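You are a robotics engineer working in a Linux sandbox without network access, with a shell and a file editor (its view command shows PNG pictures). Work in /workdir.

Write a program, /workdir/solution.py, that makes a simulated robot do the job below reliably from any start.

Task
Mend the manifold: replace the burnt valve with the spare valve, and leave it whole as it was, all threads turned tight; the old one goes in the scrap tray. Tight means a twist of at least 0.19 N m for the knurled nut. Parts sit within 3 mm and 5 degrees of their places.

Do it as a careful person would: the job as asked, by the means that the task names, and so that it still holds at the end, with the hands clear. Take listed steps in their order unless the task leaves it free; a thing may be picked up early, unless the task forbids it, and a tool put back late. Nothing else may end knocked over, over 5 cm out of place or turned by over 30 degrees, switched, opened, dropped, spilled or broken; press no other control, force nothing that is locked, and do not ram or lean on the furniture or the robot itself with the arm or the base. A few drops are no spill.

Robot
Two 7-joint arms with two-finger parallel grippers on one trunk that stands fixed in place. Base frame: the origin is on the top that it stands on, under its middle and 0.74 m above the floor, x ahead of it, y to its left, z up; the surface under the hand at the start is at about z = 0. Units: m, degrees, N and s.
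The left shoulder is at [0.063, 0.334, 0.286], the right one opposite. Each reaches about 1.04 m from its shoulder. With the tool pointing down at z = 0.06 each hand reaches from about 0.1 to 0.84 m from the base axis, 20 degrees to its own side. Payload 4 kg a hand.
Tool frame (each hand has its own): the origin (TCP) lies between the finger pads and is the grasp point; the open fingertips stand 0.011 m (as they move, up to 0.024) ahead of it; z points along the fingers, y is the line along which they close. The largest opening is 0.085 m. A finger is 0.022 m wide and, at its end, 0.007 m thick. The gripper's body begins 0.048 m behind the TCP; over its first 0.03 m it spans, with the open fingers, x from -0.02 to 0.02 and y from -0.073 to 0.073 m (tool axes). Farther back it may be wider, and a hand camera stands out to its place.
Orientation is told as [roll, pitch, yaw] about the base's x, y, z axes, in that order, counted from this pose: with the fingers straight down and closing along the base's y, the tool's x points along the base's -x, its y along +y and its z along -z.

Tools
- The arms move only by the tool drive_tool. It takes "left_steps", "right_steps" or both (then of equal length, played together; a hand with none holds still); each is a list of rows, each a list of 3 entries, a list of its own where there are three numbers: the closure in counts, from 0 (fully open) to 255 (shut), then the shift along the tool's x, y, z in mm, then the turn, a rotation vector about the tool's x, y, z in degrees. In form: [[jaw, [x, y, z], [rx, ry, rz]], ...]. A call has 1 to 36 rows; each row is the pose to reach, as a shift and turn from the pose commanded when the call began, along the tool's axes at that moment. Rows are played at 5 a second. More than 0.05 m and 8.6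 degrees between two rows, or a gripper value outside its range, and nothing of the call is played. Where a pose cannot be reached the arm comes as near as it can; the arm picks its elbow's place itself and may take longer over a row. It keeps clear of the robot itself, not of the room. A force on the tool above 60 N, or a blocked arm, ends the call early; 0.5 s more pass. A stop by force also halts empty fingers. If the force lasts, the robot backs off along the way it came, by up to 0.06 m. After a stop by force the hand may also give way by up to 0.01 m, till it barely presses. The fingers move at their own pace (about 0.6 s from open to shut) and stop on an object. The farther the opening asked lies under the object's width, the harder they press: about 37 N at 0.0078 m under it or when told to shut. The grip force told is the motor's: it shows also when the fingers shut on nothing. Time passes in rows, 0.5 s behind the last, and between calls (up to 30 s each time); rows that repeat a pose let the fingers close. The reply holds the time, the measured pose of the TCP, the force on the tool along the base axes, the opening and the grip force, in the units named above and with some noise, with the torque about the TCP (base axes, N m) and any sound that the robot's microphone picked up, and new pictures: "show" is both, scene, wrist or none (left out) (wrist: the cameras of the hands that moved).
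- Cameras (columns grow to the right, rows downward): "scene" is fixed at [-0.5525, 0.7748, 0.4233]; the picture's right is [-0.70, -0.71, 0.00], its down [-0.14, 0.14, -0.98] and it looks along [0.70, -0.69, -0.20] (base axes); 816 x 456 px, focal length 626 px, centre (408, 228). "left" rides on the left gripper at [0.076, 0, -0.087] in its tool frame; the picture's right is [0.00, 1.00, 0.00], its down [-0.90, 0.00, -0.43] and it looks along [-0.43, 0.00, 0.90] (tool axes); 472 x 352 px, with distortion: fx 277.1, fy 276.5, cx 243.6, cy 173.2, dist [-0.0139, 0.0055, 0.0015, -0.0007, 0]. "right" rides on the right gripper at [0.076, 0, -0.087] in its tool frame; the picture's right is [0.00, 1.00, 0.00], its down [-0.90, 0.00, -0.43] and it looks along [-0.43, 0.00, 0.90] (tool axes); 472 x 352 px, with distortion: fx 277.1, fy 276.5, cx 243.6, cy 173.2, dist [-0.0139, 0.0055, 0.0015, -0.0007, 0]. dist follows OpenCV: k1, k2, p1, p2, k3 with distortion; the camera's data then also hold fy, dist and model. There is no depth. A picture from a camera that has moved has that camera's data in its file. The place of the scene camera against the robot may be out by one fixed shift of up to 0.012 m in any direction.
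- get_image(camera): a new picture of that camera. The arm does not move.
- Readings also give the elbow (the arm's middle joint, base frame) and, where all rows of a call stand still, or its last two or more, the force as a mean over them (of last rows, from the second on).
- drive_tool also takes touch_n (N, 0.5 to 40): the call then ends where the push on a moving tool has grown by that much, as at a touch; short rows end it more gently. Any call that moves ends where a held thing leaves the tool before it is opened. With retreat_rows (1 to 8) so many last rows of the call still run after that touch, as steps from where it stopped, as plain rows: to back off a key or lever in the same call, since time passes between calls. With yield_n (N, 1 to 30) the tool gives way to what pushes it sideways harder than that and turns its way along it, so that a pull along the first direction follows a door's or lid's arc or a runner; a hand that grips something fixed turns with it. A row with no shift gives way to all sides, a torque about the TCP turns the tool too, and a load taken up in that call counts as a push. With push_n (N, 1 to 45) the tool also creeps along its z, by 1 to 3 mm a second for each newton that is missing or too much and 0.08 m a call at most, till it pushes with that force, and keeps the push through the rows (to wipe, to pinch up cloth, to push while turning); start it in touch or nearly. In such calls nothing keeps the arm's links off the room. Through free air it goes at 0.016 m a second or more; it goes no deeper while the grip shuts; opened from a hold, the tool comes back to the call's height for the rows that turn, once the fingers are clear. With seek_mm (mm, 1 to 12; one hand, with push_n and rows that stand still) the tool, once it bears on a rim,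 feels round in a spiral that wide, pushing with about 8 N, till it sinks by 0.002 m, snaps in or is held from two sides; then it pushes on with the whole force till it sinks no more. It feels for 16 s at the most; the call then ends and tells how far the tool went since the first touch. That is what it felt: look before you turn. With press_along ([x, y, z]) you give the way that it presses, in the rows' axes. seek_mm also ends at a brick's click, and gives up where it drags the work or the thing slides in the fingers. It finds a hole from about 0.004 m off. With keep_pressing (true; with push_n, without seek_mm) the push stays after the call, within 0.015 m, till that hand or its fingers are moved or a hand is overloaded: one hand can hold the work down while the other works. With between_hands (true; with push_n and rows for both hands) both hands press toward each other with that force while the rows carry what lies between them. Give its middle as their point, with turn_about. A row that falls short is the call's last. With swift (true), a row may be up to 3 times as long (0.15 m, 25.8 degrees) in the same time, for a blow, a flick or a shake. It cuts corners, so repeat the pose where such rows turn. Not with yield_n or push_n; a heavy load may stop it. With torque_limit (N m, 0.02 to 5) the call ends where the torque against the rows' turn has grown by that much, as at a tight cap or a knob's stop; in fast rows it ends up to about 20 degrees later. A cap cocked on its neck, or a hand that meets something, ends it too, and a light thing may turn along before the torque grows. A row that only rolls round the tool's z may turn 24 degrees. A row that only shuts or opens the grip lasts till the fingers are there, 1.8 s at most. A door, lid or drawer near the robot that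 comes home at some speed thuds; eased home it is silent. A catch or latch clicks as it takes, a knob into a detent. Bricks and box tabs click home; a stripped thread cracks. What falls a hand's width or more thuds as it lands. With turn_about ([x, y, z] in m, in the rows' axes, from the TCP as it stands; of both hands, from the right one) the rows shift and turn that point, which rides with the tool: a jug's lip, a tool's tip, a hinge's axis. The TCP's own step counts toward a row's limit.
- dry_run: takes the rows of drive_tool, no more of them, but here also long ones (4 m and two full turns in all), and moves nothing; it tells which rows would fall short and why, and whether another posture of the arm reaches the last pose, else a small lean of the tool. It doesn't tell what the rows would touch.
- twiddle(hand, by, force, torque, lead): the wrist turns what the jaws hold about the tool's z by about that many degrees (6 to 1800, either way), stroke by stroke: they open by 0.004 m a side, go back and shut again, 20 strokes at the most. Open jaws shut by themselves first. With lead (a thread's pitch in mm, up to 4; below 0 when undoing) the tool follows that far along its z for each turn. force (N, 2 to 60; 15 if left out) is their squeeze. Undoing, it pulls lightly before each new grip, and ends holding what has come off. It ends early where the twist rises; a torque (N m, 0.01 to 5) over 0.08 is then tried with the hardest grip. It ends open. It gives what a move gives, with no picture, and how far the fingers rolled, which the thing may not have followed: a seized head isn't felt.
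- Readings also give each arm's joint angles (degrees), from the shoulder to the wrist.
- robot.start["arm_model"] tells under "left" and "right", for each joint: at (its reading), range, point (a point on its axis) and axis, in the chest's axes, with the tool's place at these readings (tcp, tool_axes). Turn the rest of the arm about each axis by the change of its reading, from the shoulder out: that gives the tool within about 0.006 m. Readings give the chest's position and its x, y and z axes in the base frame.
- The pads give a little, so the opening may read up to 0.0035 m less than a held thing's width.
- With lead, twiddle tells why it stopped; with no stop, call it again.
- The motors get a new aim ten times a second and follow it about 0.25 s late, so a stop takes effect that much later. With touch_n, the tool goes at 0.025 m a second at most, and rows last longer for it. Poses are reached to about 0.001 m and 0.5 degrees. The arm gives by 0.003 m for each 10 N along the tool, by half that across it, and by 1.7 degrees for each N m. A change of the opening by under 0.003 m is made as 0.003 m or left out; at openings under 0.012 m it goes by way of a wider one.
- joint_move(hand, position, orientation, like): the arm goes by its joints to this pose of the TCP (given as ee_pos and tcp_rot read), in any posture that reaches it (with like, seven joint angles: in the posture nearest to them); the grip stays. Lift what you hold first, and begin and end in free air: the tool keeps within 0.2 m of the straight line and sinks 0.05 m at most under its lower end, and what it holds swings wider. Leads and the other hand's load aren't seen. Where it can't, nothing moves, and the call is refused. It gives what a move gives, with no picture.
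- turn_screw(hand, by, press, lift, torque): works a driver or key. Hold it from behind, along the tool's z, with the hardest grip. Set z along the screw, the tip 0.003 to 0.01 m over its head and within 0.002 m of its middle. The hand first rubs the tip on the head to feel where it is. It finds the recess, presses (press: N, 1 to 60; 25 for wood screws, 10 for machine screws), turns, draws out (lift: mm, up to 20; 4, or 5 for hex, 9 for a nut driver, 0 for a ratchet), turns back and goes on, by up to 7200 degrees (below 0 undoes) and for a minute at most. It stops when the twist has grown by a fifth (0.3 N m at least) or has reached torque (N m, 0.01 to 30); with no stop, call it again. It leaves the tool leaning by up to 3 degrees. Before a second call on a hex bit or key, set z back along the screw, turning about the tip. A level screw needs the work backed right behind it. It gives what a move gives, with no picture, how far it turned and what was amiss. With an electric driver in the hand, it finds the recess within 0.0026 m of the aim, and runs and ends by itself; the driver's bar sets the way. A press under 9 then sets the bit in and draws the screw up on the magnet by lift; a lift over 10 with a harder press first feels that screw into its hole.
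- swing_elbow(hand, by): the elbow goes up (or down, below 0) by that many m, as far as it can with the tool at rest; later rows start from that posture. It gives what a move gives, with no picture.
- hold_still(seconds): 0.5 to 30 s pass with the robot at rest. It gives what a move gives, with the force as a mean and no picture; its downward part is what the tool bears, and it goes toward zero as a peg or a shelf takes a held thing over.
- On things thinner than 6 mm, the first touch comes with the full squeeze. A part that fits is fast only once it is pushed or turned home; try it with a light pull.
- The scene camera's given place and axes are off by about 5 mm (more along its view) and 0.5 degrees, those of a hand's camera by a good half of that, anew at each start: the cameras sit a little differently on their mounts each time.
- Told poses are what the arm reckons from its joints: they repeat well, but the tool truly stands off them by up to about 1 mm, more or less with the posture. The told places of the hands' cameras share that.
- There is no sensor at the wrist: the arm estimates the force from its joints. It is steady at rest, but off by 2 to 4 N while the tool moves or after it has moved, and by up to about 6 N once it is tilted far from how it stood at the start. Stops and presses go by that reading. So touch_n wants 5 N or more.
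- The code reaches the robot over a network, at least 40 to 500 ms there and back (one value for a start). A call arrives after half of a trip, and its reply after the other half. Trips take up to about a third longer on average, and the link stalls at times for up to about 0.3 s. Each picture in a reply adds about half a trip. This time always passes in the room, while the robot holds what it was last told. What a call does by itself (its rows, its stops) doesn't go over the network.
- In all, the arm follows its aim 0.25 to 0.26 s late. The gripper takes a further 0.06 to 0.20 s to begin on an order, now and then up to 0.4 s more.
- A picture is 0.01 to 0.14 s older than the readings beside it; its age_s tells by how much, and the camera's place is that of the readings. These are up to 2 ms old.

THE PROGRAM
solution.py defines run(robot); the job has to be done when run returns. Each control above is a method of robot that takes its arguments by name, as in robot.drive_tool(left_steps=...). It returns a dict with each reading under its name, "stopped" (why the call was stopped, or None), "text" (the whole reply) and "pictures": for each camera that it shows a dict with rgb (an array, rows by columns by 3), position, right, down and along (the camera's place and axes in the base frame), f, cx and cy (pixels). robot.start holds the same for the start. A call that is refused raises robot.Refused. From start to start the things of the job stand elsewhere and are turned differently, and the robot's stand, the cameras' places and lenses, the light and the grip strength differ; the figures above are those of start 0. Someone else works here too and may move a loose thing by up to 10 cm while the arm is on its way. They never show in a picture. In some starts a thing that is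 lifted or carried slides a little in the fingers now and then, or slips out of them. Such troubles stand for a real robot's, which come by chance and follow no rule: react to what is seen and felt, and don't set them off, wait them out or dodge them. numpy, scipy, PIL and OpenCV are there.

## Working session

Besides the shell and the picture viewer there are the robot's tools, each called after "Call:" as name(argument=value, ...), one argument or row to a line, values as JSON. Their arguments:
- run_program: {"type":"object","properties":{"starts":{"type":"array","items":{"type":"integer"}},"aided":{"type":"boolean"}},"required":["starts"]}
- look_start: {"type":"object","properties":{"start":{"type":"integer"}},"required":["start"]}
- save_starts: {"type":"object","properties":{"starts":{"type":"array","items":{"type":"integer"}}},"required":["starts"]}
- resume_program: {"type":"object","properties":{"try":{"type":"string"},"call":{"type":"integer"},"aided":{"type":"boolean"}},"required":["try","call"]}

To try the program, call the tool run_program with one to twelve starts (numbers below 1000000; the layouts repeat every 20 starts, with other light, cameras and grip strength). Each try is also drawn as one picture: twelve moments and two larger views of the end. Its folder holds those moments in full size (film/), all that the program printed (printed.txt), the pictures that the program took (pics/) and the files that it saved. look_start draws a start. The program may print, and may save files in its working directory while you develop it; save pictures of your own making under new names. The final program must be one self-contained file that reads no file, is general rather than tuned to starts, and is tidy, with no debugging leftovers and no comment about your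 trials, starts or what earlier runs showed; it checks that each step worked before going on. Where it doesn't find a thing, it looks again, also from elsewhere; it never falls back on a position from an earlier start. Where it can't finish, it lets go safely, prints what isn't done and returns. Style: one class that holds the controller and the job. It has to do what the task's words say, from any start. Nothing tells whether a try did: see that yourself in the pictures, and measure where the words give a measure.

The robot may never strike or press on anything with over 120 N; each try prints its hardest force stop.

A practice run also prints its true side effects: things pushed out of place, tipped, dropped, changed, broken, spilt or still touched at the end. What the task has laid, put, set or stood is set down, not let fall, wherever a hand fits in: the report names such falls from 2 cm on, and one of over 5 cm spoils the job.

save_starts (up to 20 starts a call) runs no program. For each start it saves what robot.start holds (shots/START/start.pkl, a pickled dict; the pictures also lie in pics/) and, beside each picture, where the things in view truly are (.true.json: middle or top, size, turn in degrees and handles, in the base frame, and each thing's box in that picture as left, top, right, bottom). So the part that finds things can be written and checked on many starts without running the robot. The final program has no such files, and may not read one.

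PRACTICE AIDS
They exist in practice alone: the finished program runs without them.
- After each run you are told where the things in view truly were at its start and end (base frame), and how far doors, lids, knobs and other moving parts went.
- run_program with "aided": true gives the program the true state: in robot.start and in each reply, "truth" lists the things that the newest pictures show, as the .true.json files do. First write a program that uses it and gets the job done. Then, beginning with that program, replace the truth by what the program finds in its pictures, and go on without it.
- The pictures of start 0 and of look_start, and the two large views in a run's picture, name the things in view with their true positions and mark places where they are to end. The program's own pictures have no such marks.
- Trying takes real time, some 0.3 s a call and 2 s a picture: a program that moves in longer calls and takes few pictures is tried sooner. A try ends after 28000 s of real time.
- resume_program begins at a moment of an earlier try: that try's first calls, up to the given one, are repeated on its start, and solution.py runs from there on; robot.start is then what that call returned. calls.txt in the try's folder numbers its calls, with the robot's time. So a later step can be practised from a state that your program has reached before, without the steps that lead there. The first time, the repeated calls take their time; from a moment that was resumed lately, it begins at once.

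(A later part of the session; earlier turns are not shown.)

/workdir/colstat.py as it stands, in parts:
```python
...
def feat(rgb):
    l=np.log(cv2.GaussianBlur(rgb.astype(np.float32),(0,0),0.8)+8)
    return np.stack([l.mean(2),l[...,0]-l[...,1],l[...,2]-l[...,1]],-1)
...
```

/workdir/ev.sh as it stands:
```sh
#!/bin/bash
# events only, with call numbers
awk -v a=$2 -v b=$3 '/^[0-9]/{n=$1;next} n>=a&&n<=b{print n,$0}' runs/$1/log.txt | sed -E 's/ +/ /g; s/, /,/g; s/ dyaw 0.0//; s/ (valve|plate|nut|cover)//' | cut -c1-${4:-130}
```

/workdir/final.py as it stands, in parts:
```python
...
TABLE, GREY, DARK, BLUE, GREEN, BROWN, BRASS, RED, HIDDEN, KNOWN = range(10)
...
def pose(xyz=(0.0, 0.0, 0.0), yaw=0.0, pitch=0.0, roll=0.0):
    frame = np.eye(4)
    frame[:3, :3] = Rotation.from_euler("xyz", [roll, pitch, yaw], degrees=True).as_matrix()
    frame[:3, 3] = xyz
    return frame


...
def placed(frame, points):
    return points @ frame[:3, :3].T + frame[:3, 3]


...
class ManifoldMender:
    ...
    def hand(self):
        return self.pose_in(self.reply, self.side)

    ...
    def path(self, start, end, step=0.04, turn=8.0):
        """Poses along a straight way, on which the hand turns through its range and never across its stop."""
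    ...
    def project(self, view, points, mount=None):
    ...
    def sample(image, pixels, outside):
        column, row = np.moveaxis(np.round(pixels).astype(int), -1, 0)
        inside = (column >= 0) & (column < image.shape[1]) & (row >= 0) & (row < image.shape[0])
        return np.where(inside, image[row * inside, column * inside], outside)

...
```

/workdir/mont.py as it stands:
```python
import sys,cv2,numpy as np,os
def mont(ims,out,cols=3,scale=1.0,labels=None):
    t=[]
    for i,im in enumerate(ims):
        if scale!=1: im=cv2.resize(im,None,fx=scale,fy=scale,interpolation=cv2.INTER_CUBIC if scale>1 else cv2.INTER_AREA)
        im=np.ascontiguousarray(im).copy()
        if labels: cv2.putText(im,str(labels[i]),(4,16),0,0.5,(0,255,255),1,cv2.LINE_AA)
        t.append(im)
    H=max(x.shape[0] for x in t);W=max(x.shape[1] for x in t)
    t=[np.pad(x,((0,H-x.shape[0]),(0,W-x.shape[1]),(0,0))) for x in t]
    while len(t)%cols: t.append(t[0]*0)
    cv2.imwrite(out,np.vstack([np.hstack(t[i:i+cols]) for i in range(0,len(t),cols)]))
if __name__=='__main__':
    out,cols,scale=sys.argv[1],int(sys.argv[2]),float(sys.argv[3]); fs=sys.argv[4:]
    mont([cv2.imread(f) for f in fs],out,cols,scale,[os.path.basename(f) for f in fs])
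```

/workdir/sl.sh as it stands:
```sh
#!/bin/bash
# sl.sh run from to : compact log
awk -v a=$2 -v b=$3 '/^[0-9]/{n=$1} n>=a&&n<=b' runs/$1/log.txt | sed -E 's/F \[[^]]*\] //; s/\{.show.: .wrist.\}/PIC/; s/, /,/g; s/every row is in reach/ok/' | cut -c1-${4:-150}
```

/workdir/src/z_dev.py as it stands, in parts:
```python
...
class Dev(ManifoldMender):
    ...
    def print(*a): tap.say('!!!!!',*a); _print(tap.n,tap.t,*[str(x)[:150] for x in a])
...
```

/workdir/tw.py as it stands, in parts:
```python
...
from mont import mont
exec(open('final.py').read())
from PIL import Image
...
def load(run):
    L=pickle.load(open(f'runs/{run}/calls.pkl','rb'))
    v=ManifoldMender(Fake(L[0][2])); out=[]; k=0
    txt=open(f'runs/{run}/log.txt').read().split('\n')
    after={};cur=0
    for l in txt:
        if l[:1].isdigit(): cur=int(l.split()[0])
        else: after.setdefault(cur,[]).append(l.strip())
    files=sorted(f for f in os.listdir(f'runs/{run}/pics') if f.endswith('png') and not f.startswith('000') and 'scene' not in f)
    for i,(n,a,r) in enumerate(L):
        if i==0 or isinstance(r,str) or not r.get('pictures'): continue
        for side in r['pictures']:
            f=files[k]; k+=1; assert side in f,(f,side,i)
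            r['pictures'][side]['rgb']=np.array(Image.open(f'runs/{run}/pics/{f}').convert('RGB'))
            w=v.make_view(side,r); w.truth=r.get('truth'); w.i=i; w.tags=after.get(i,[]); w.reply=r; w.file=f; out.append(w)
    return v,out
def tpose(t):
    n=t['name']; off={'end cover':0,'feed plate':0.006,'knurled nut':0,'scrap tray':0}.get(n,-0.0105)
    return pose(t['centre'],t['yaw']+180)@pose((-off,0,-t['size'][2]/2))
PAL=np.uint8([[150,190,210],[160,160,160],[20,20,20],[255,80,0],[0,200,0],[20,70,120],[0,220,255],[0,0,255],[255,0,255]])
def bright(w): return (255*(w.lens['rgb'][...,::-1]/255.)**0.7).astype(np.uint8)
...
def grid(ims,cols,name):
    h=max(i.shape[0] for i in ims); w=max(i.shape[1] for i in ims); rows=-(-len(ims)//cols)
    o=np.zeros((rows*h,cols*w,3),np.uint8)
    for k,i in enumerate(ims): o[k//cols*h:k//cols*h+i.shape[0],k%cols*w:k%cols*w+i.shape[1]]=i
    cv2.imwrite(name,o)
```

Call:
run_program(
  starts=[8,15,23,24,25,26,27,28,29,32,33,34],
  aided=true,
)

```text
start 8: the program ran to its end; ended at 820 s after 346 calls; force stops 0; side effects: none; picture: runs/014_start8/film.png
truly, at the start (base frame, m): grey valve middle [0.24, -0.161, 0.037], turned -90.0 degrees; spare valve middle [0.242, -0.471, 0.009], turned 86.0 degrees; feed plate middle [0.24, -0.144, 0.07], turned -90.0 degrees; grey valve middle [0.24, -0.161, 0.087], turned -90.0 degrees; end cover middle [0.24, -0.15, 0.104], turned -90.0 degrees; knurled nut middle [0.24, -0.122, 0.12], turned -90.0 degrees; knurled nut middle [0.24, -0.178, 0.12], turned -90.0 degrees; burnt valve middle [0.24, -0.161, 0.053], turned -90.0 degrees; scrap tray top [0.27, 0.1, 0.004], turned -90.0 degrees; valve leaflet middle [0.609, -0.201, 0.133], turned -91.0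 degrees; scrap tray middle [0.27, 0.1, 0.015], turned -90.0 degrees
truly, at the end (base frame, m): grey valve middle [0.24, -0.161, 0.037], turned -90.0 degrees; spare valve middle [0.239, -0.161, 0.053], turned -90.0 degrees; feed plate middle [0.239, -0.144, 0.07], turned -90.0 degrees; grey valve middle [0.24, -0.161, 0.087], turned -90.0 degrees; end cover middle [0.24, -0.151, 0.104], turned -90.0 degrees; knurled nut middle [0.24, -0.122, 0.12], turned -118.0 degrees; knurled nut middle [0.24, -0.178, 0.12], turned 114.0 degrees; burnt valve middle [0.27, 0.102, 0.013], turned -90.0 degrees; scrap tray top [0.27, 0.1, 0.004], turned -90.0 degrees; scrap tray middle [0.27, 0.1, 0.015], turned -90.0 degrees; valve leaflet middle [0.609, -0.201, 0.133], turned -91.0 degrees
346 820.4 The manifold is mended.

start 15: the program ran to its end; ended at 520 s after 259 calls; force stops 0; side effects: none; picture: runs/014_start15/film.png
truly, at the start (base frame, m): grey valve middle [0.19, -0.161, 0.037], turned -90.0 degrees; spare valve middle [0.306, -0.323, 0.009], turned -135.0 degrees; feed plate middle [0.19, -0.144, 0.07], turned -90.0 degrees; grey valve middle [0.19, -0.161, 0.087], turned -90.0 degrees; end cover middle [0.19, -0.15, 0.104], turned -90.0 degrees; knurled nut middle [0.19, -0.122, 0.12], turned -90.0 degrees; knurled nut middle [0.19, -0.178, 0.12], turned -90.0 degrees; burnt valve middle [0.19, -0.161, 0.053], turned -90.0 degrees; scrap tray top [0.22, 0.1, 0.004], turned -90.0 degrees; valve leaflet middle [0.562, -0.159, 0.133], turned -86.0 degrees
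truly, at the end (base frame, m): grey valve middle [0.19, -0.161, 0.037], turned -90.0 degrees; spare valve middle [0.19, -0.161, 0.054], turned -90.0 degrees; feed plate middle [0.19, -0.144, 0.071], turned -90.0 degrees; grey valve middle [0.19, -0.161, 0.088], turned -90.0 degrees; end cover middle [0.415, -0.057, 0.008], turned -90.0 degrees; knurled nut middle [0.068, -0.154, 0.009], turned 16.0 degrees; knurled nut middle [0.308, -0.153, 0.009], turned 15.0 degrees; burnt valve middle [0.219, 0.098, 0.013], turned -90.0 degrees; scrap tray top [0.22, 0.1, 0.004], turned -90.0 degrees; valve leaflet middle [0.562, -0.159, 0.133], turned -86.0 degrees; scrap tray middle [0.22, 0.1, 0.015], turned -90.0 degrees
245 501.4 Setback: the end cover lies where no hand can get at it.
249 506.1 Setback: the end cover lies where no hand can get at it.
251 509.1 Setback: the end cover lies where no hand can get at it.
253 511.9 Setback: the end cover lies where no hand can get at it.
255 514.5 Setback: the end cover lies where no hand can get at it.
257 517.1 Setback: the end cover lies where no hand can get at it.
259 520.3 Not done: fitting the end cover, screwing on the first nut, screwing on the second nut.

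start 23: the program ran to its end; ended at 788 s after 336 calls; force stops 0; side effects: none; picture: runs/014_start23/film.png
truly, at the start (base frame, m): grey valve middle [0.19, -0.061, 0.037], turned -90.0 degrees; spare valve middle [0.288, -0.257, 0.009], turned -108.0 degrees; feed plate middle [0.19, -0.044, 0.07], turned -90.0 degrees; grey valve middle [0.19, -0.061, 0.087], turned -90.0 degrees; end cover middle [0.19, -0.05, 0.104], turned -90.0 degrees; knurled nut middle [0.19, -0.022, 0.12], turned -90.0 degrees; knurled nut middle [0.19, -0.078, 0.12], turned -90.0 degrees; burnt valve middle [0.19, -0.061, 0.053], turned -90.0 degrees; scrap tray top [0.22, 0.2, 0.004], turned -90.0 degrees; valve leaflet middle [0.473, 0.071, 0.133], turned -86.0 degrees; scrap tray middle [0.22, 0.2, 0.015], turned -90.0 degrees
truly, at the end (base frame, m): grey valve middle [0.19, -0.061, 0.037], turned -90.0 degrees; spare valve middle [0.19, -0.061, 0.053], turned -90.0 degrees; feed plate middle [0.19, -0.045, 0.07], turned -90.0 degrees; grey valve middle [0.19, -0.061, 0.087], turned -90.0 degrees; end cover middle [0.19, -0.05, 0.104], turned -90.0 degrees; knurled nut middle [0.19, -0.022, 0.12], turned 119.0 degrees; knurled nut middle [0.19, -0.078, 0.12], turned 111.0 degrees; burnt valve middle [0.229, 0.188, 0.013], turned 90.0 degrees; scrap tray top [0.22, 0.2, 0.004], turned -90.0 degrees; valve leaflet middle [0.473, 0.071, 0.133], turned -86.0 degrees; scrap tray middle [0.22, 0.2, 0.015], turned -90.0 degrees
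336 788.2 The manifold is mended.

start 24: the program ran to its end; ended at 1009 s after 383 calls; force stops 0; side effects: none; picture: runs/014_start24/film.png
truly, at the start (base frame, m): grey valve middle [0.24, -0.061, 0.037], turned -90.0 degrees; spare valve middle [0.185, -0.271, 0.009], turned 85.0 degrees; feed plate middle [0.24, -0.044, 0.07], turned -90.0 degrees; grey valve middle [0.24, -0.061, 0.087], turned -90.0 degrees; end cover middle [0.24, -0.05, 0.104], turned -90.0 degrees; knurled nut middle [0.24, -0.022, 0.12], turned -90.0 degrees; knurled nut middle [0.24, -0.078, 0.12], turned -90.0 degrees; burnt valve middle [0.24, -0.061, 0.053], turned -90.0 degrees; scrap tray top [0.27, 0.2, 0.004], turned -90.0 degrees; valve leaflet middle [0.55, -0.107, 0.133], turned -90.0 degrees; scrap tray middle [0.27, 0.2, 0.015], turned -90.0 degrees
truly, at the end (base frame, m): grey valve middle [0.24, -0.061, 0.037], turned -90.0 degrees; spare valve middle [0.24, -0.061, 0.053], turned -90.0 degrees; feed plate middle [0.24, -0.044, 0.07], turned -90.0 degrees; grey valve middle [0.24, -0.061, 0.087], turned -90.0 degrees; end cover middle [0.24, -0.05, 0.104], turned -90.0 degrees; knurled nut middle [0.24, -0.022, 0.12], turned -122.0 degrees; knurled nut middle [0.24, -0.078, 0.12], turned -121.0 degrees; burnt valve middle [0.268, 0.203, 0.013], turned 90.0 degrees; scrap tray top [0.27, 0.2, 0.004], turned -90.0 degrees; valve leaflet middle [0.55, -0.107, 0.133], turned -90.0 degrees; scrap tray middle [0.27, 0.2, 0.015], turned -90.0 degrees
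46 105.7 Setback: the spare valve slipped out of the fingers.
126 350.2 Setback: the grey valve slipped out of the fingers.
217 515.8 Setback: it found no way there; nothing moved.
383 1009.2 The manifold is mended.

start 25: the program ran to its end; ended at 953 s after 331 calls; force stops 0; side effects: none; picture: runs/014_start25/film.png
truly, at the start (base frame, m): grey valve middle [0.24, -0.061, 0.037], turned -90.0 degrees; spare valve middle [0.123, -0.183, 0.009], turned 129.0 degrees; feed plate middle [0.24, -0.044, 0.07], turned -90.0 degrees; grey valve middle [0.24, -0.061, 0.087], turned -90.0 degrees; end cover middle [0.24, -0.05, 0.104], turned -90.0 degrees; knurled nut middle [0.24, -0.022, 0.12], turned -90.0 degrees; knurled nut middle [0.24, -0.078, 0.12], turned -90.0 degrees; burnt valve middle [0.24, -0.061, 0.053], turned -90.0 degrees; valve leaflet middle [0.498, 0.047, 0.133], turned -72.0 degrees; scrap tray middle [0.27, 0.2, 0.015], turned -90.0 degrees
truly, at the end (base frame, m): grey valve middle [0.24, -0.061, 0.037], turned -90.0 degrees; spare valve middle [0.24, -0.061, 0.053], turned -90.0 degrees; feed plate middle [0.239, -0.045, 0.07], turned -90.0 degrees; grey valve middle [0.24, -0.061, 0.087], turned -90.0 degrees; end cover middle [0.24, -0.051, 0.104], turned -90.0 degrees; knurled nut middle [0.24, -0.022, 0.12], turned 121.0 degrees; knurled nut middle [0.24, -0.078, 0.12], turned -96.0 degrees; burnt valve middle [0.27, 0.203, 0.013], turned -90.0 degrees; scrap tray top [0.27, 0.2, 0.004], turned -90.0 degrees; valve leaflet middle [0.498, 0.047, 0.133], turned -72.0 degrees; scrap tray middle [0.27, 0.2, 0.015], turned -90.0 degrees
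331 952.4 The manifold is mended.

start 26: the program ran to its end; ended at 922 s after 363 calls; force stops 0; side effects: none; picture: runs/014_start26/film.png
truly, at the start (base frame, m): grey valve middle [0.24, -0.111, 0.037], turned -90.0 degrees; spare valve middle [0.189, -0.26, 0.009], turned 149.0 degrees; feed plate middle [0.24, -0.094, 0.07], turned -90.0 degrees; grey valve middle [0.24, -0.111, 0.087], turned -90.0 degrees; end cover middle [0.24, -0.1, 0.104], turned -90.0 degrees; knurled nut middle [0.24, -0.072, 0.12], turned -90.0 degrees; knurled nut middle [0.24, -0.128, 0.12], turned -90.0 degrees; burnt valve middle [0.24, -0.111, 0.053], turned -90.0 degrees; scrap tray top [0.27, 0.15, 0.004], turned -90.0 degrees; valve leaflet middle [0.505, -0.026, 0.133], turned -73.0 degrees; scrap tray middle [0.27, 0.15, 0.015], turned -90.0 degrees
truly, at the end (base frame, m): grey valve middle [0.24, -0.111, 0.037], turned -90.0 degrees; spare valve middle [0.24, -0.111, 0.053], turned -90.0 degrees; feed plate middle [0.239, -0.095, 0.07], turned -90.0 degrees; grey valve middle [0.239, -0.111, 0.087], turned -90.0 degrees; end cover middle [0.24, -0.101, 0.104], turned -90.0 degrees; knurled nut middle [0.24, -0.072, 0.12], turned -119.0 degrees; knurled nut middle [0.24, -0.128, 0.12], turned 84.0 degrees; burnt valve middle [0.267, 0.149, 0.013], turned -90.0 degrees; scrap tray top [0.27, 0.15, 0.004], turned -90.0 degrees; valve leaflet middle [0.505, -0.026, 0.133], turned -73.0 degrees; scrap tray middle [0.27, 0.15, 0.015], turned -90.0 degrees
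245 524.9 Setback: it found no way there; nothing moved.
363 922.4 The manifold is mended.

start 27: the program ran to its end; ended at 1611 s after 951 calls; force stops 0; side effects: none; picture: runs/014_start27/film.png
truly, at the start (base frame, m): grey valve middle [0.24, -0.06, 0.037], turned -90.0 degrees; spare valve middle [0.143, -0.213, 0.009], turned 22.0 degrees; feed plate middle [0.24, -0.044, 0.07], turned -90.0 degrees; grey valve middle [0.24, -0.061, 0.087], turned -90.0 degrees; end cover middle [0.24, -0.05, 0.104], turned -90.0 degrees; knurled nut middle [0.24, -0.022, 0.12], turned -90.0 degrees; knurled nut middle [0.24, -0.078, 0.12], turned -90.0 degrees; burnt valve middle [0.24, -0.06, 0.053], turned -90.0 degrees; scrap tray top [0.27, 0.2, 0.004], turned -90.0 degrees; valve leaflet middle [0.575, -0.088, 0.133], turned -85.0 degrees; scrap tray middle [0.27, 0.2, 0.015], turned -90.0 degrees
truly, at the end (base frame, m): grey valve middle [0.24, -0.061, 0.037], turned -90.0 degrees; spare valve middle [0.24, -0.061, 0.053], turned -90.0 degrees; feed plate middle [0.24, -0.044, 0.07], turned -90.0 degrees; grey valve middle [0.24, -0.061, 0.087], turned -90.0 degrees; end cover middle [0.239, -0.051, 0.104], turned -90.0 degrees; knurled nut middle [0.24, -0.022, 0.12], turned -113.0 degrees; knurled nut middle [0.24, -0.078, 0.12], turned -122.0 degrees; burnt valve middle [0.27, 0.199, 0.013], turned -90.0 degrees; scrap tray top [0.27, 0.2, 0.004], turned -90.0 degrees; valve leaflet middle [0.575, -0.088, 0.133], turned -85.0 degrees; scrap tray middle [0.27, 0.2, 0.015], turned -90.0 degrees
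48 158.6 Setback: the first nut slipped out of the fingers.
336 622.3 Setback: the feed plate does not lie still.
496 821.8 Setback: the feed plate does not lie still.
656 1016.5 Setback: the feed plate does not lie still.
861 1289.4 Setback: the first nut slipped out of the fingers.
951 1611.1 The manifold is mended.

start 28: the program ran to its end; ended at 830 s after 346 calls; force stops 0; side effects: none; picture: runs/014_start28/film.png
truly, at the start (base frame, m): grey valve middle [0.24, -0.161, 0.037], turned -90.0 degrees; spare valve middle [0.242, -0.471, 0.009], turned 86.0 degrees; feed plate middle [0.24, -0.144, 0.07], turned -90.0 degrees; grey valve middle [0.24, -0.161, 0.087], turned -90.0 degrees; end cover middle [0.24, -0.15, 0.104], turned -90.0 degrees; knurled nut middle [0.24, -0.122, 0.12], turned -90.0 degrees; knurled nut middle [0.24, -0.178, 0.12], turned -90.0 degrees; burnt valve middle [0.24, -0.161, 0.053], turned -90.0 degrees; scrap tray top [0.27, 0.1, 0.004], turned -90.0 degrees; valve leaflet middle [0.609, -0.201, 0.133], turned -91.0 degrees; scrap tray middle [0.27, 0.1, 0.015], turned -90.0 degrees
truly, at the end (base frame, m): grey valve middle [0.24, -0.161, 0.037], turned -90.0 degrees; spare valve middle [0.24, -0.161, 0.053], turned -90.0 degrees; feed plate middle [0.239, -0.144, 0.07], turned -90.0 degrees; grey valve middle [0.24, -0.161, 0.087], turned -90.0 degrees; end cover middle [0.24, -0.15, 0.104], turned -90.0 degrees; knurled nut middle [0.24, -0.122, 0.12], turned -87.0 degrees; knurled nut middle [0.24, -0.178, 0.12], turned 115.0 degrees; burnt valve middle [0.271, 0.097, 0.013], turned -90.0 degrees; scrap tray top [0.27, 0.1, 0.004], turned -90.0 degrees; scrap tray middle [0.27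, 0.1, 0.015], turned -90.0 degrees; valve leaflet middle [0.609, -0.201, 0.133], turned -91.0 degrees
77 199.2 Setback: the first nut slipped out of the fingers.
346 830.2 The manifold is mended.

start 29: the program ran to its end; ended at 921 s after 330 calls; force stops 0; side effects: none; picture: runs/014_start29/film.png
truly, at the start (base frame, m): grey valve middle [0.19, -0.161, 0.037], turned -90.0 degrees; spare valve middle [0.234, -0.307, 0.009], turned -39.0 degrees; feed plate middle [0.19, -0.144, 0.07], turned -90.0 degrees; grey valve middle [0.19, -0.161, 0.087], turned -90.0 degrees; end cover middle [0.19, -0.15, 0.104], turned -90.0 degrees; knurled nut middle [0.19, -0.122, 0.12], turned -90.0 degrees; knurled nut middle [0.19, -0.178, 0.12], turned -90.0 degrees; burnt valve middle [0.19, -0.161, 0.053], turned -90.0 degrees; scrap tray top [0.22, 0.1, 0.004], turned -90.0 degrees; valve leaflet middle [0.55, -0.141, 0.133], turned -96.0 degrees; scrap tray middle [0.22, 0.1, 0.015], turned -90.0 degrees
truly, at the end (base frame, m): grey valve middle [0.19, -0.161, 0.037], turned -90.0 degrees; spare valve middle [0.19, -0.161, 0.053], turned -90.0 degrees; feed plate middle [0.19, -0.145, 0.07], turned -90.0 degrees; grey valve middle [0.19, -0.161, 0.087], turned -90.0 degrees; end cover middle [0.19, -0.151, 0.104], turned -90.0 degrees; knurled nut middle [0.19, -0.122, 0.12], turned 117.0 degrees; knurled nut middle [0.19, -0.178, 0.12], turned 111.0 degrees; burnt valve middle [0.22, 0.102, 0.013], turned -90.0 degrees; scrap tray top [0.22, 0.1, 0.004], turned -90.0 degrees; scrap tray middle [0.22, 0.1, 0.015], turned -90.0 degrees; valve leaflet middle [0.55, -0.141, 0.133], turned -96.0 degrees
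330 921.1 The manifold is mended.

start 32: the program ran to its end; ended at 793 s after 323 calls; force stops 0; side effects: none; picture: runs/014_start32/film.png
truly, at the start (base frame, m): grey valve middle [0.24, -0.161, 0.037], turned -90.0 degrees; spare valve middle [0.253, -0.308, 0.009], turned 42.0 degrees; feed plate middle [0.24, -0.144, 0.07], turned -90.0 degrees; grey valve middle [0.24, -0.161, 0.087], turned -90.0 degrees; end cover middle [0.24, -0.15, 0.104], turned -90.0 degrees; knurled nut middle [0.24, -0.122, 0.12], turned -90.0 degrees; knurled nut middle [0.24, -0.178, 0.12], turned -90.0 degrees; burnt valve middle [0.24, -0.161, 0.053], turned -90.0 degrees; valve leaflet middle [0.573, 0.03, 0.133], turned -88.0 degrees; scrap tray middle [0.27, 0.1, 0.015], turned -90.0 degrees
truly, at the end (base frame, m): grey valve middle [0.24, -0.161, 0.037], turned -90.0 degrees; spare valve middle [0.239, -0.161, 0.053], turned -90.0 degrees; feed plate middle [0.241, -0.144, 0.07], turned -90.0 degrees; grey valve middle [0.24, -0.161, 0.087], turned -90.0 degrees; end cover middle [0.239, -0.151, 0.104], turned -90.0 degrees; knurled nut middle [0.24, -0.122, 0.12], turned -119.0 degrees; knurled nut middle [0.24, -0.178, 0.12], turned 115.0 degrees; burnt valve middle [0.271, 0.097, 0.013], turned -90.0 degrees; scrap tray top [0.27, 0.1, 0.004], turned -90.0 degrees; scrap tray middle [0.27, 0.1, 0.015], turned -90.0 degrees; valve leaflet middle [0.573, 0.03, 0.133], turned -88.0 degrees
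323 793.1 The manifold is mended.

start 33: the program ran to its end; ended at 864 s after 343 calls; force stops 0; side effects: none; picture: runs/014_start33/film.png
truly, at the start (base frame, m): grey valve middle [0.24, -0.061, 0.037], turned -90.0 degrees; spare valve middle [0.092, -0.169, 0.009], turned 18.0 degrees; feed plate middle [0.24, -0.044, 0.07], turned -90.0 degrees; grey valve middle [0.24, -0.061, 0.087], turned -90.0 degrees; end cover middle [0.24, -0.05, 0.104], turned -90.0 degrees; knurled nut middle [0.24, -0.022, 0.12], turned -90.0 degrees; knurled nut middle [0.24, -0.078, 0.12], turned -90.0 degrees; burnt valve middle [0.24, -0.061, 0.053], turned -90.0 degrees; scrap tray top [0.27, 0.2, 0.004], turned -90.0 degrees; valve leaflet middle [0.549, 0.056, 0.133], turned -91.0 degrees; scrap tray middle [0.27, 0.2, 0.015], turned -90.0 degrees
truly, at the end (base frame, m): grey valve middle [0.239, -0.061, 0.037], turned -90.0 degrees; spare valve middle [0.24, -0.061, 0.053], turned -90.0 degrees; feed plate middle [0.24, -0.045, 0.07], turned -90.0 degrees; grey valve middle [0.24, -0.061, 0.087], turned -90.0 degrees; end cover middle [0.24, -0.051, 0.104], turned -90.0 degrees; knurled nut middle [0.24, -0.022, 0.12], turned -113.0 degrees; knurled nut middle [0.24, -0.078, 0.12], turned -32.0 degrees; burnt valve middle [0.268, 0.202, 0.013], turned 90.0 degrees; scrap tray top [0.27, 0.2, 0.004], turned -90.0 degrees; valve leaflet middle [0.549, 0.056, 0.133], turned -91.0 degrees; scrap tray middle [0.27, 0.2, 0.015], turned -90.0 degrees
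72 255.6 Setback: the second nut slipped out of the fingers.
115 327.2 Setback: the feed plate slipped out of the fingers.
215 482.6 Setback: the grey valve slipped out of the fingers.
343 863.6 The manifold is mended.

start 34: the program ran to its end; ended at 847 s after 342 calls; force stops 0; side effects: none; picture: runs/014_start34/film.png
truly, at the start (base frame, m): grey valve middle [0.24, -0.16, 0.037], turned -90.0 degrees; spare valve middle [0.206, -0.295, 0.009], turned -149.0 degrees; feed plate middle [0.24, -0.144, 0.07], turned -90.0 degrees; grey valve middle [0.24, -0.161, 0.087], turned -90.0 degrees; end cover middle [0.24, -0.15, 0.104], turned -90.0 degrees; knurled nut middle [0.24, -0.122, 0.12], turned -90.0 degrees; knurled nut middle [0.24, -0.178, 0.12], turned -90.0 degrees; burnt valve middle [0.24, -0.16, 0.053], turned -90.0 degrees; scrap tray top [0.27, 0.1, 0.004], turned -90.0 degrees; valve leaflet middle [0.6, -0.011, 0.133], turned -105.0 degrees; scrap tray middle [0.27, 0.1, 0.015], turned -90.0 degrees
truly, at the end (base frame, m): grey valve middle [0.24, -0.161, 0.037], turned -90.0 degrees; spare valve middle [0.24, -0.161, 0.053], turned -90.0 degrees; feed plate middle [0.24, -0.145, 0.07], turned -90.0 degrees; grey valve middle [0.239, -0.161, 0.087], turned -90.0 degrees; end cover middle [0.24, -0.151, 0.104], turned -90.0 degrees; knurled nut middle [0.24, -0.122, 0.12], turned -118.0 degrees; knurled nut middle [0.24, -0.178, 0.12], turned 113.0 degrees; burnt valve middle [0.27, 0.099, 0.013], turned -90.0 degrees; scrap tray top [0.27, 0.1, 0.004], turned -90.0 degrees; scrap tray middle [0.27, 0.1, 0.015], turned -90.0 degrees; valve leaflet middle [0.6, -0.011, 0.133], turned -105.0 degrees
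342 846.8 The manifold is mended.
```

```bash
cd /workdir; ./ev.sh 014_start15 90 246 110 | grep -E 'SPOT|LOC end|Setback|GRASP|=====' ; ./sl.sh 014_start15 236 248 190; echo; ./sl.sh 014_start26 238 250 170;  ./ev.sh 014_start27 195 260 120 | head -30
```

```text
95 ===== take_off end
102 SPOT end [344.0,-58.0,0.0] y89.8 t0.0
111 LOC end [343.9,-57.6,0.0] y90.1 t0.0 e0.99 c1.00 ERR [0.9,0.4,0.5] dyaw 0.1 ttilt 0
112 ===== take_off grey
119 SPOT grey [104.0,38.0,0.0] y89.8 t0.0
128 ===== take_off feed
135 SPOT feed [380.0,-190.0,0.0] y89.8 t0.0
145 ===== scrap burnt
169 ===== put_on spare
170 GRASP spare left [0.0,0.0,26.5] y-0.0 t0.0
174 GRASP spare left [0.0,0.0,26.5] y-0.0 t0.0
195 ===== put_on feed
196 GRASP feed left [0.0,0.0,26.5] y-0.0 t0.0
217 ===== put_on grey
218 GRASP grey left [0.0,0.0,26.5] y-0.0 t0.0
240 ===== put_on end
241 GRASP end left [0.0,0.0,26.5] y-0.0 t0.0
243 LOC end [343.7,-57.9,0.0] y90.2 t0.0 e0.99 c1.00 ERR [0.7,0.1,0.5] dyaw 0.2 ttilt 0
245 LOC end [415.7,-56.8,0.0] y90.3 t0.0 e0.97 c1.00 ERR [0.7,0.2,0.5] dyaw 0.3 ttilt 0
245 !!!!! Setback: the end lies where no hand can get at it.
236 drive l 8 491.1 [0.1903,-0.1521,0.1049] [-0.1,-0.2,90.2] o 0.0422 q [94,40,30,93,-24,54,35] {'touch_n': 10} stopped in row 8 (left hand): the force on the tool changed by as much as was 
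237 drive l 1 492.4 [0.1904,-0.1522,0.1049] [-0.2,-0.2,90.2] o 0.0581 q [94,40,30,93,-24,54,35]   
238 drive l 3 493.6 [0.1902,-0.1516,0.1803] [-0.2,-0.1,90.1] o 0.0581 q [94,34,32,88,-19,64,31]   
239 drive l 1 494.5 [0.1903,-0.1522,0.1795] [-0.2,-0.2,90.1] o 0.0581 q [94,34,32,88,-19,64,31]   
240 drive l 1 495.4 [0.1903,-0.1522,0.1796] [-0.2,-0.2,90.1] o 0.0581 q [94,34,32,88,-19,64,31] PIC  
   RODS grey valve [0.1,-0.4,-0.7] y0.2 t0.6 n8 e0.93 c0.97 ERR [0.8,-0.0,-1.2] dyaw 0.1 ttilt 0
===== put_on end cover
241 dry left ok
   GRASP end cover left [0.0,0.0,26.5] y-0.0 t0.0
242 drive l 5 498.1 [0.3437,-0.0574,0.1806] [0.0,-0.1,90.1] o 0.0581 q [75,32,34,92,-20,62,54]   
243 drive l 1 498.9 [0.3433,-0.0578,0.1805] [-0.2,-0.2,90.1] o 0.0581 q [76,32,34,92,-20,62,53] PIC  
   LOC end cover [343.7,-57.9,0.0] y90.2 t0.0 e0.99 c1.00 ERR [0.7,0.1,0.5] dyaw 0.2 ttilt 0
244 drive l 3 500.6 [0.3437,-0.0579,0.0718] [-0.2,-0.3,90.1] o 0.0581 q [72,42,29,98,-26,47,59]   
245 drive l 1 501.4 [0.3436,-0.0577,0.0718] [-0.2,-0.2,90.2] o 0.0581 q [72,42,29,98,-26,47,59] PIC  
   LOC end cover [415.7,-56.8,0.0] y90.3 t0.0 e0.97 c1.00 ERR [0.7,0.2,0.5] dyaw 0.3 ttilt 0
!!!!! Setback: the end cover lies where no hand can get at it.
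246 drive l 1 502.9 [0.3436,-0.0577,0.0717] [-0.2,-0.2,90.6] o 0.0699 q [72,42,29,98,-26,47,58]   
247 drive l 4 504.4 [0.3433,-0.0574,0.1811] [-0.2,-0.1,90.6] o 0.0699 q [76,32,34,92,-20,62,53]   
248 drive l 1 505.2 [0.3435,-0.0574,0.1805] [-0.2,-0.2,90.6] o 0.0699 q [76,32,34,92,-20,62,53]   

238 drive r 1 515.8 [0.1262,0.0371,0.0504] [-0.1,0.2,-88.9] o 0.0421 q [-78,-37,-144,119,-38,35,52]   
239 drive r 7 518.0 [0.1259,0.0369,0.0263] [-0.1,0.0,-88.9] o 0.0421 q [-80,-40,-147,120,-42,32,55] {'touch_n': 6} stopped in row 7 (right hand): the force on the tool ch
240 drive r 1 519.1 [0.1259,0.0369,0.0262] [-0.1,0.0,-88.9] o 0.0533 q [-80,-40,-147,120,-42,32,56]   
241 drive r 3 520.4 [0.1256,0.0368,0.0769] [-0.1,0.1,-88.9] o 0.0533 q [-75,-35,-140,118,-35,40,50]   
242 drive r 1 521.3 [0.1258,0.0369,0.0763] [-0.1,0.0,-88.9] o 0.0533 q [-75,-35,-140,118,-35,40,50] PIC  
   LOC grey valve [127.6,37.5,0.0] y90.9 t0.0 e0.99 c0.99 ERR [0.8,1.0,-0.5] dyaw -0.1 ttilt 0
243 drive r 4 523.2 [0.1264,0.0368,0.1802] [-0.1,0.1,-88.9] o 0.0533 q [-67,-24,-130,110,-22,56,38]   
244 drive r 5 524.9 [0.1252,0.0367,0.3609] [-0.1,0.2,-88.9] o 0.0533 q [-61,-13,-126,87,-10,86,26]   
245 joint_move REFUSED it found no way there; nothing moved
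!!!!! Setback: it found no way there; nothing moved.
246 drive r 1 526.2 [0.1256,0.0367,0.3604] [-0.1,0.0,-88.9] o 0.0699 q [-61,-13,-126,87,-11,86,26]   
247 drive r 1 527.1 [0.1256,0.0367,0.3604] [-0.1,0.0,-88.9] o 0.0699 q [-61,-13,-126,87,-11,86,26] PIC  
   LOC grey valve [128.0,37.5,0.0] y90.9 t0.0 e0.98 c0.92 ERR [1.1,1.0,-0.5] dyaw -0.1 ttilt 0
248 drive r 23 536.3 [0.2794,-0.6003,0.36] [-0.1,-0.1,90.1] o 0.0699 q [-106,41,-106,90,40,100,-86]   
249 dry left ok
   GRASP grey valve left [0.0,0.0,26.5] y-0.0 t0.0
250 drive l 9 539.9 [0.1285,0.0378,0.1801] [-0.2,-0.2,91.1] o 0.058 q [101,10,28,124,-6,48,19]   
195 LOC feed none
198 LOC feed [320.5,-190.8,0.0] y60.1 t0.0 e1.00 c0.77 ERR [-0.6,0.4,-0.5] dyaw 0.1 ttilt 0
202 LOC feed [321.6,-191.3,0.0] y60.2 t0.0 e0.97 c0.77 ERR [0.6,-0.1,-0.5] dyaw 0.2 ttilt 0
203 GRASP feed left [0.0,0.0,26.5] y-0.0 t0.0
205 LOC feed none
206 LOC feed none
207 LOC feed [317.9,-198.4,0.0] y60.1 t0.0 e1.00 c0.74 ERR [-3.1,-7.2,-0.5] dyaw 0.1 ttilt 0
210 LOC feed none
214 LOC feed none
217 LOC feed [320.4,-191.0,0.0] y60.1 t0.0 e1.00 c0.77 ERR [-0.7,0.2,-0.5] dyaw 0.1 ttilt 0
221 LOC feed [321.4,-191.0,0.0] y60.1 t0.0 e0.97 c0.77 ERR [0.4,0.2,-0.5] dyaw 0.1 ttilt 0
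222 GRASP feed left [0.0,0.0,26.5] y-0.0 t0.0
224 LOC feed none
225 LOC feed none
226 LOC feed [318.1,-198.3,0.0] y60.1 t0.0 e1.00 c0.74 ERR [-3.0,-7.1,-0.5] dyaw 0.1 ttilt 0
230 LOC feed none
233 LOC feed none
236 LOC feed [320.4,-190.9,0.0] y60.0 t0.0 e1.00 c0.78 ERR [-0.6,0.2,-0.5] ttilt 0
240 LOC feed [321.6,-191.1,0.0] y60.1 t0.0 e0.97 c0.79 ERR [0.5,0.1,-0.5] dyaw 0.1 ttilt 0
241 GRASP feed left [0.0,0.0,26.5] y-0.0 t0.0
244 LOC feed none
245 LOC feed none
246 LOC feed [317.9,-198.4,0.0] y60.1 t0.0 e1.00 c0.73 ERR [-3.1,-7.2,-0.5] dyaw 0.1 ttilt 0
250 LOC feed none
253 LOC feed none
257 LOC feed [320.3,-191.2,0.0] y60.0 t0.0 e1.00 c0.76 ERR [-0.7,-0.0,-0.5] ttilt 0
```

```bash
cd /workdir; ./ev.sh 014_start26 205 240 120; cat > b1.py <<'E'
from tw import *
PAL2=np.vstack([PAL,[[255,255,255]]]).astype(np.uint8)
v,W=load('014_start27')
ims=[]
for w in W:
    if w.i in (205,):
        ims+= [bright(w), PAL2[w.labels]]
        rgb=w.lens['rgb']; 
v,W=load('014_start15')
for w in W:
    if w.i in (248,):
        ims+= [bright(w)]
g=cv2.imread('runs/014_start15/ground.png')
for x,y in ((0.416,-0.057),(0.19,-0.15),(0.562,-0.159)): cv2.circle(g,(int((y+.85)/.004),int((x+.1)/.004)),3,(0,0,255),-1)
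ims.append(g[::-1,::-1].copy())
grid(ims,2,'v/b1.png')
E
python3 b1.py
```

```text
211 RODS feed [-0.8,0.1,0.5] y0.1 t0.7 n11 e0.91 c0.86 ERR [0.6,-1.1,-0.1] dyaw 0.9 ttilt 0
211 ===== put_on grey
212 GRASP grey left [0.0,0.0,26.5] y-0.0 t0.0
214 LOC grey [127.4,37.0,0.0] y90.9 t0.0 e0.99 c0.98 ERR [0.5,-1.5,-0.5] dyaw 0.9 ttilt 0
216 LOC grey [92.7,88.5,0.0] y88.5 t0.0 e0.88 c0.98 ERR [-0.5,-2.0,-0.5] dyaw 1.5 ttilt 0
222 GRASP grey right [0.0,0.0,26.5] y180.0 t0.0
226 LOC grey [93.8,90.0,0.0] y87.4 t0.0 e0.98 c0.97 ERR [0.3,-0.5,-0.5] dyaw 0.4 ttilt 0
228 LOC grey [93.9,90.3,0.0] y87.4 t0.0 e0.99 c0.99 ERR [0.4,-0.2,-0.5] dyaw 0.4 ttilt 0
233 GRIP grey [-0.6,1.8,-26.2] y179.7 t0.2 n1 e0.99 c0.90 ERR [0.5,0.6,-0.5] dyaw 0.3 ttilt 0
234 SPOT grey [128.0,38.0,0.0] y90.8 t0.0
237 GRIP grey [-0.6,1.5,-26.0] y179.7 t0.2 n1 e0.98 c0.90 ERR [1.2,0.6,0.0] dyaw -0.2 ttilt 0Traceback (most recent call last):
  File "/workdir/b1.py", line 3, in <module>
    v,W=load('014_start27')
        ~~~~^^^^^^^^^^^^^^^
  File "/workdir/tw.py", line 20, in load
    f=files[k]; k+=1; assert side in f,(f,side,i)
                             ^^^^^^^^^
AssertionError: ('224_left.png', 'right', 189)
```

```bash
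cd /workdir; ls runs/014_start27/pics | grep png | sed 's/_left.png/L/;s/_right.png/R/' | tr '\n' ' ' | cut -c1-900; echo; grep -c wrist runs/014_start27/log.txt;  ls runs/014_start27/pics | grep -c png; ./ev.sh 014_start27 100 200 | grep feed
```

```text
000L 000R 000_scene.png 006R 008L 012L 016L 021L 025L 027L 030L 032L 035L 037L 065L 070L 071R 075L 078L 082L 086L 1010L 106L 111L 116L 122L 126L 130L 136L 139L 144L 148L 153L 157L 161L 165L 171L 174L 178L 181L 185L 186L 190L 196L 197L 202L 204L 209L 213L 220L 223L 224L 225R 229L 232L 235L 239L 242L 243L 244R 248L 252L 255L 259L 262L 263L 264R 269L 272L 275L 279L 283L 284L 285R 290L 293L 297L 301L 304L 305L 306R 310L 314L 318L 323L 326L 327L 328R 331L 334L 337L 342L 345L 346L 347R 350L 353L 356L 360L 364L 365L 366R 369L 372L 375L 379L 381L 382R 385L 388L 392L 396L 399L 400L 401R 404L 407L 410L 414L 418L 419L 420R 423L 426L 429L 433L 436L 437L 438R 441L 444L 448L 452L 455L 456L 457R 460L 463L 466L 470L 473L 474L 475R 479L 482L 485L 489L 492L 493L 494R 497L 500L 503L 507L 510L 511L 512R 516L 519L 522L 526L 529L 530L 531R 534L 537L 540L 544L 546L 547R 551L 554L 557L 561L 564L 565L 566R 569L 

301
300
123 ===== take_off feed
125 RODS feed [-0.1,0.1,0.2] y-0.0 t0.2 n11 e0.91 c0.80 ERR [0.2,0.3,-0.4] dyaw -0.1 ttilt 0
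129 GRIP feed [-0.4,-0.5,-27.1] y0.0 t0.3 n1 e0.98 c0.98 ERR [0.9,0.8,-0.5] dyaw 0.2 ttilt 0
130 SPOT feed [320.0,-190.0,0.0] y60.0 t0.0
133 GRIP feed [-0.2,-0.0,-27.0] y-0.0 t0.3 n1 e0.97 c0.94 ERR [0.2,1.0,-0.4] dyaw 0.2 ttilt 0
138 LOC feed [321.1,-190.1,0.0] y60.2 t0.0 e1.00 c0.79 ERR [0.1,1.1,-0.5] dyaw 0.2 ttilt 0
184 ===== put_on feed
185 GRASP feed left [0.0,0.0,26.5] y-0.0 t0.0
187 LOC feed none
188 LOC feed none
189 LOC feed [317.9,-198.4,0.0] y60.2 t0.0 e1.00 c0.74 ERR [-3.1,-7.2,-0.5] dyaw 0.2 ttilt 0
192 LOC feed none
195 LOC feed none
198 LOC feed [320.5,-190.8,0.0] y60.1 t0.0 e1.00 c0.77 ERR [-0.6,0.4,-0.5] dyaw 0.1 ttilt 0
```

```bash
cd /workdir; python3 - <<'E'
s=open('tw.py').read()
s=s.replace("files=sorted(f for f in os.listdir(f'runs/{run}/pics') if f.endswith('png') and not f.startswith('000') and 'scene' not in f)","files=sorted((f for f in os.listdir(f'runs/{run}/pics') if f.endswith('png') and not f.startswith('000') and 'scene' not in f),key=lambda f:int(f.split('_')[0]))")
s=s.replace("            f=files[k]; k+=1;","            if k>=len(files): break\n            f=files[k]; k+=1;")
s=s.replace("[0,0,255],[255,0,255]])","[0,0,255],[255,0,255],[255,255,255]])")
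open('tw.py','w').write(s)
E
sed -i 's/PAL2=.*/PAL2=PAL/' b1.py; python3 b1.py
```

```text
(no output)
```

View /workdir/v/b1.png

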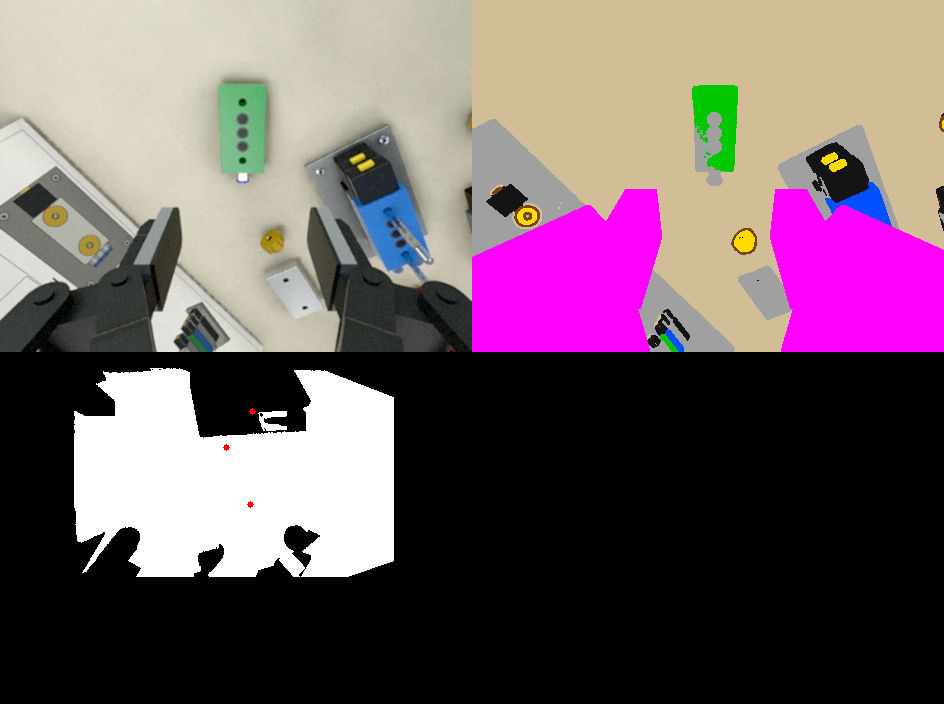

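```bash
cd /workdir; cat > b4.py <<'E'
import sys,glob,os,pickle
src=open('tw.py').read().replace("exec(open('final.py').read())","exec(open('final.py').read().replace('        balanced = cv2','        view.feat=np.dstack([light,red,blue,rgb.max(2)])\\n        balanced = cv2'))")
exec(src)
from multiprocessing import Pool
def one(run):
    v,W=load(run); out={}
    for w in W[:110]:
        if w.side!='left': continue
        for t in w.truth or []:
            n=t['name']
            if 'centre' not in t or t['tilt']!=0: continue
            if n in('feed plate','spare valve','grey valve','end cover','burnt valve') and t['centre'][2]<0.015:
                T=tpose(t); pts=np.array([(x,y,0.017) for x in np.linspace(-.034,.034,9) for y in (-0.013,0.013)])
            elif n=='knurled nut' and t['centre'][2]<0.012:
                T=pose(t['centre']); pts=np.array([(.008*np.cos(a),.008*np.sin(a),.008) for a in np.arange(8)*np.pi/4])
            elif n=='scrap tray':
                T=pose(t['centre'],t['yaw']); pts=np.array([(x,y,-0.011) for x in (-.07,.07) for y in (-.03,.03)])
            else: continue
            if norm(w.hand[:2,3]-T[:2,3])>0.06 and not(n=='scrap tray' and w.hand[2,3]>0.3): continue
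            px=v.project(w,placed(T,pts)); lab=v.sample(w.labels,px,HIDDEN); ok=lab!=HIDDEN
            if ok.mean()<0.9: continue
            f=np.stack([v.sample(w.feat[...,i],px,0) for i in range(4)],1)[ok]
            out.setdefault(n,[]).append(np.r_[np.median(f,0),np.bincount(lab[ok],minlength=8)[:8]/ok.sum(),w.i])
    return run,out
runs=[os.path.basename(r) for r in sorted(glob.glob('runs/01[034]_*'))]
with Pool(os.cpu_count()) as p: R=p.map(one,runs)
pickle.dump(R,open('v/col.pkl','wb'))
np.set_printoptions(precision=2,suppress=True,linewidth=150)
for n,L in (('feed plate',GREEN),('spare valve',BLUE),('grey valve',GREY),('end cover',GREY),('knurled nut',BRASS),('scrap tray',RED),('burnt valve',GREY)):
    a=np.array([x for r,o in R for x in o.get(n,[])]); print(n,len(a),'right',np.percentile(a[:,4+L],[0,1,5,20]))
    for k,nm in enumerate(('light','red','blue')): print('   ',nm,np.percentile(a[:,k],[0,1,5,50,95,99,100]))
    print('    blue-red',np.percentile(a[:,2]-a[:,1],[0,1,5,50,95,99,100]),' cool',np.percentile(a[:,2]-.6*a[:,1],[0,1,5,50,95,99,100]))
E
nproc; time python3 b4.py
```

```text
2
feed plate 147 right [0.72 0.72 0.74 1.  ]
    light [-1.23 -1.17 -1.16 -0.87 -0.48 -0.47 -0.4 ]
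    red [-1.93 -1.92 -1.86 -1.4  -0.7  -0.69 -0.66]
    blue [-0.77 -0.75 -0.71 -0.63 -0.34 -0.34 -0.29]
    blue-red [0.35 0.35 0.36 0.77 1.2  1.3  1.32]  cool [0.01 0.07 0.08 0.21 0.47 0.54 0.56]
spare valve 79 right [1. 1. 1. 1.]
    light [-1.   -1.   -0.96 -0.8  -0.48 -0.38 -0.38]
    red [-1.63 -1.61 -1.59 -1.22 -0.66 -0.46 -0.46]
    blue [0.73 0.73 0.78 0.83 0.87 0.88 0.89]
    blue-red [1.19 1.19 1.43 2.04 2.44 2.48 2.5 ]  cool [1.01 1.01 1.16 1.56 1.81 1.84 1.85]
grey valve 77 right [1. 1. 1. 1.]
    light [-0.41 -0.38 -0.35 -0.25 -0.16 -0.14 -0.1 ]
    red [-0.11 -0.1  -0.09 -0.07 -0.06 -0.06 -0.06]
    blue [0.16 0.17 0.17 0.18 0.21 0.22 0.22]
    blue-red [0.23 0.23 0.24 0.26 0.3  0.32 0.32]  cool [0.2  0.2  0.21 0.23 0.27 0.28 0.28]
end cover 71 right [0.06 0.06 1.   1.  ]
    light [-1.33 -1.32 -0.45 -0.28 -0.01  0.09  0.09]
    red [-0.08 -0.07 -0.07 -0.05 -0.04  0.35  0.35]
    blue [-0.44 -0.44  0.12  0.13  0.15  0.16  0.16]
    blue-red [-0.79 -0.78  0.17  0.19  0.22  0.23  0.23]  cool [-0.65 -0.65  0.15  0.17  0.19  0.2   0.2 ]
knurled nut 147 right [0.5  0.62 0.75 1.  ]
    light [-1.55 -1.37 -1.35 -1.17 -0.67 -0.31 -0.29]
    red [0.17 0.17 0.17 0.19 0.21 0.21 0.22]
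    blue [-2.14 -2.07 -2.   -1.85 -1.39 -1.3  -1.11]
    blue-red [-2.31 -2.26 -2.2  -2.04 -1.57 -1.5  -1.31]  cool [-2.24 -2.19 -2.12 -1.97 -1.5  -1.42 -1.23]
scrap tray 200 right [1. 1. 1. 1.]
    light [-1.85 -1.83 -1.78 -1.65 -1.49 -1.4  -1.33]
    red [1.75 1.76 1.9  2.13 2.33 2.39 2.4 ]
    blue [-0.01  0.02  0.09  0.41  0.67  0.76  0.79]
    blue-red [-2.07 -2.04 -1.98 -1.75 -1.44 -1.29 -1.23]  cool [-1.19 -1.18 -1.12 -0.88 -0.57 -0.53 -0.47]
burnt valve 56 right [0.11 0.11 0.17 0.17]
    light [-0.98 -0.98 -0.92 -0.82 -0.74 -0.69 -0.68]
    red [0.26 0.26 0.26 0.28 0.3  0.33 0.33]
    blue [-0.63 -0.62 -0.56 -0.4  -0.12 -0.11 -0.09]
    blue-red [-0.93 -0.91 -0.84 -0.68 -0.39 -0.37 -0.35]  cool [-0.81 -0.79 -0.73 -0.57 -0.28 -0.27 -0.25]
real	1m4.439s
user	1m49.043s
sys	0m7.176s
```

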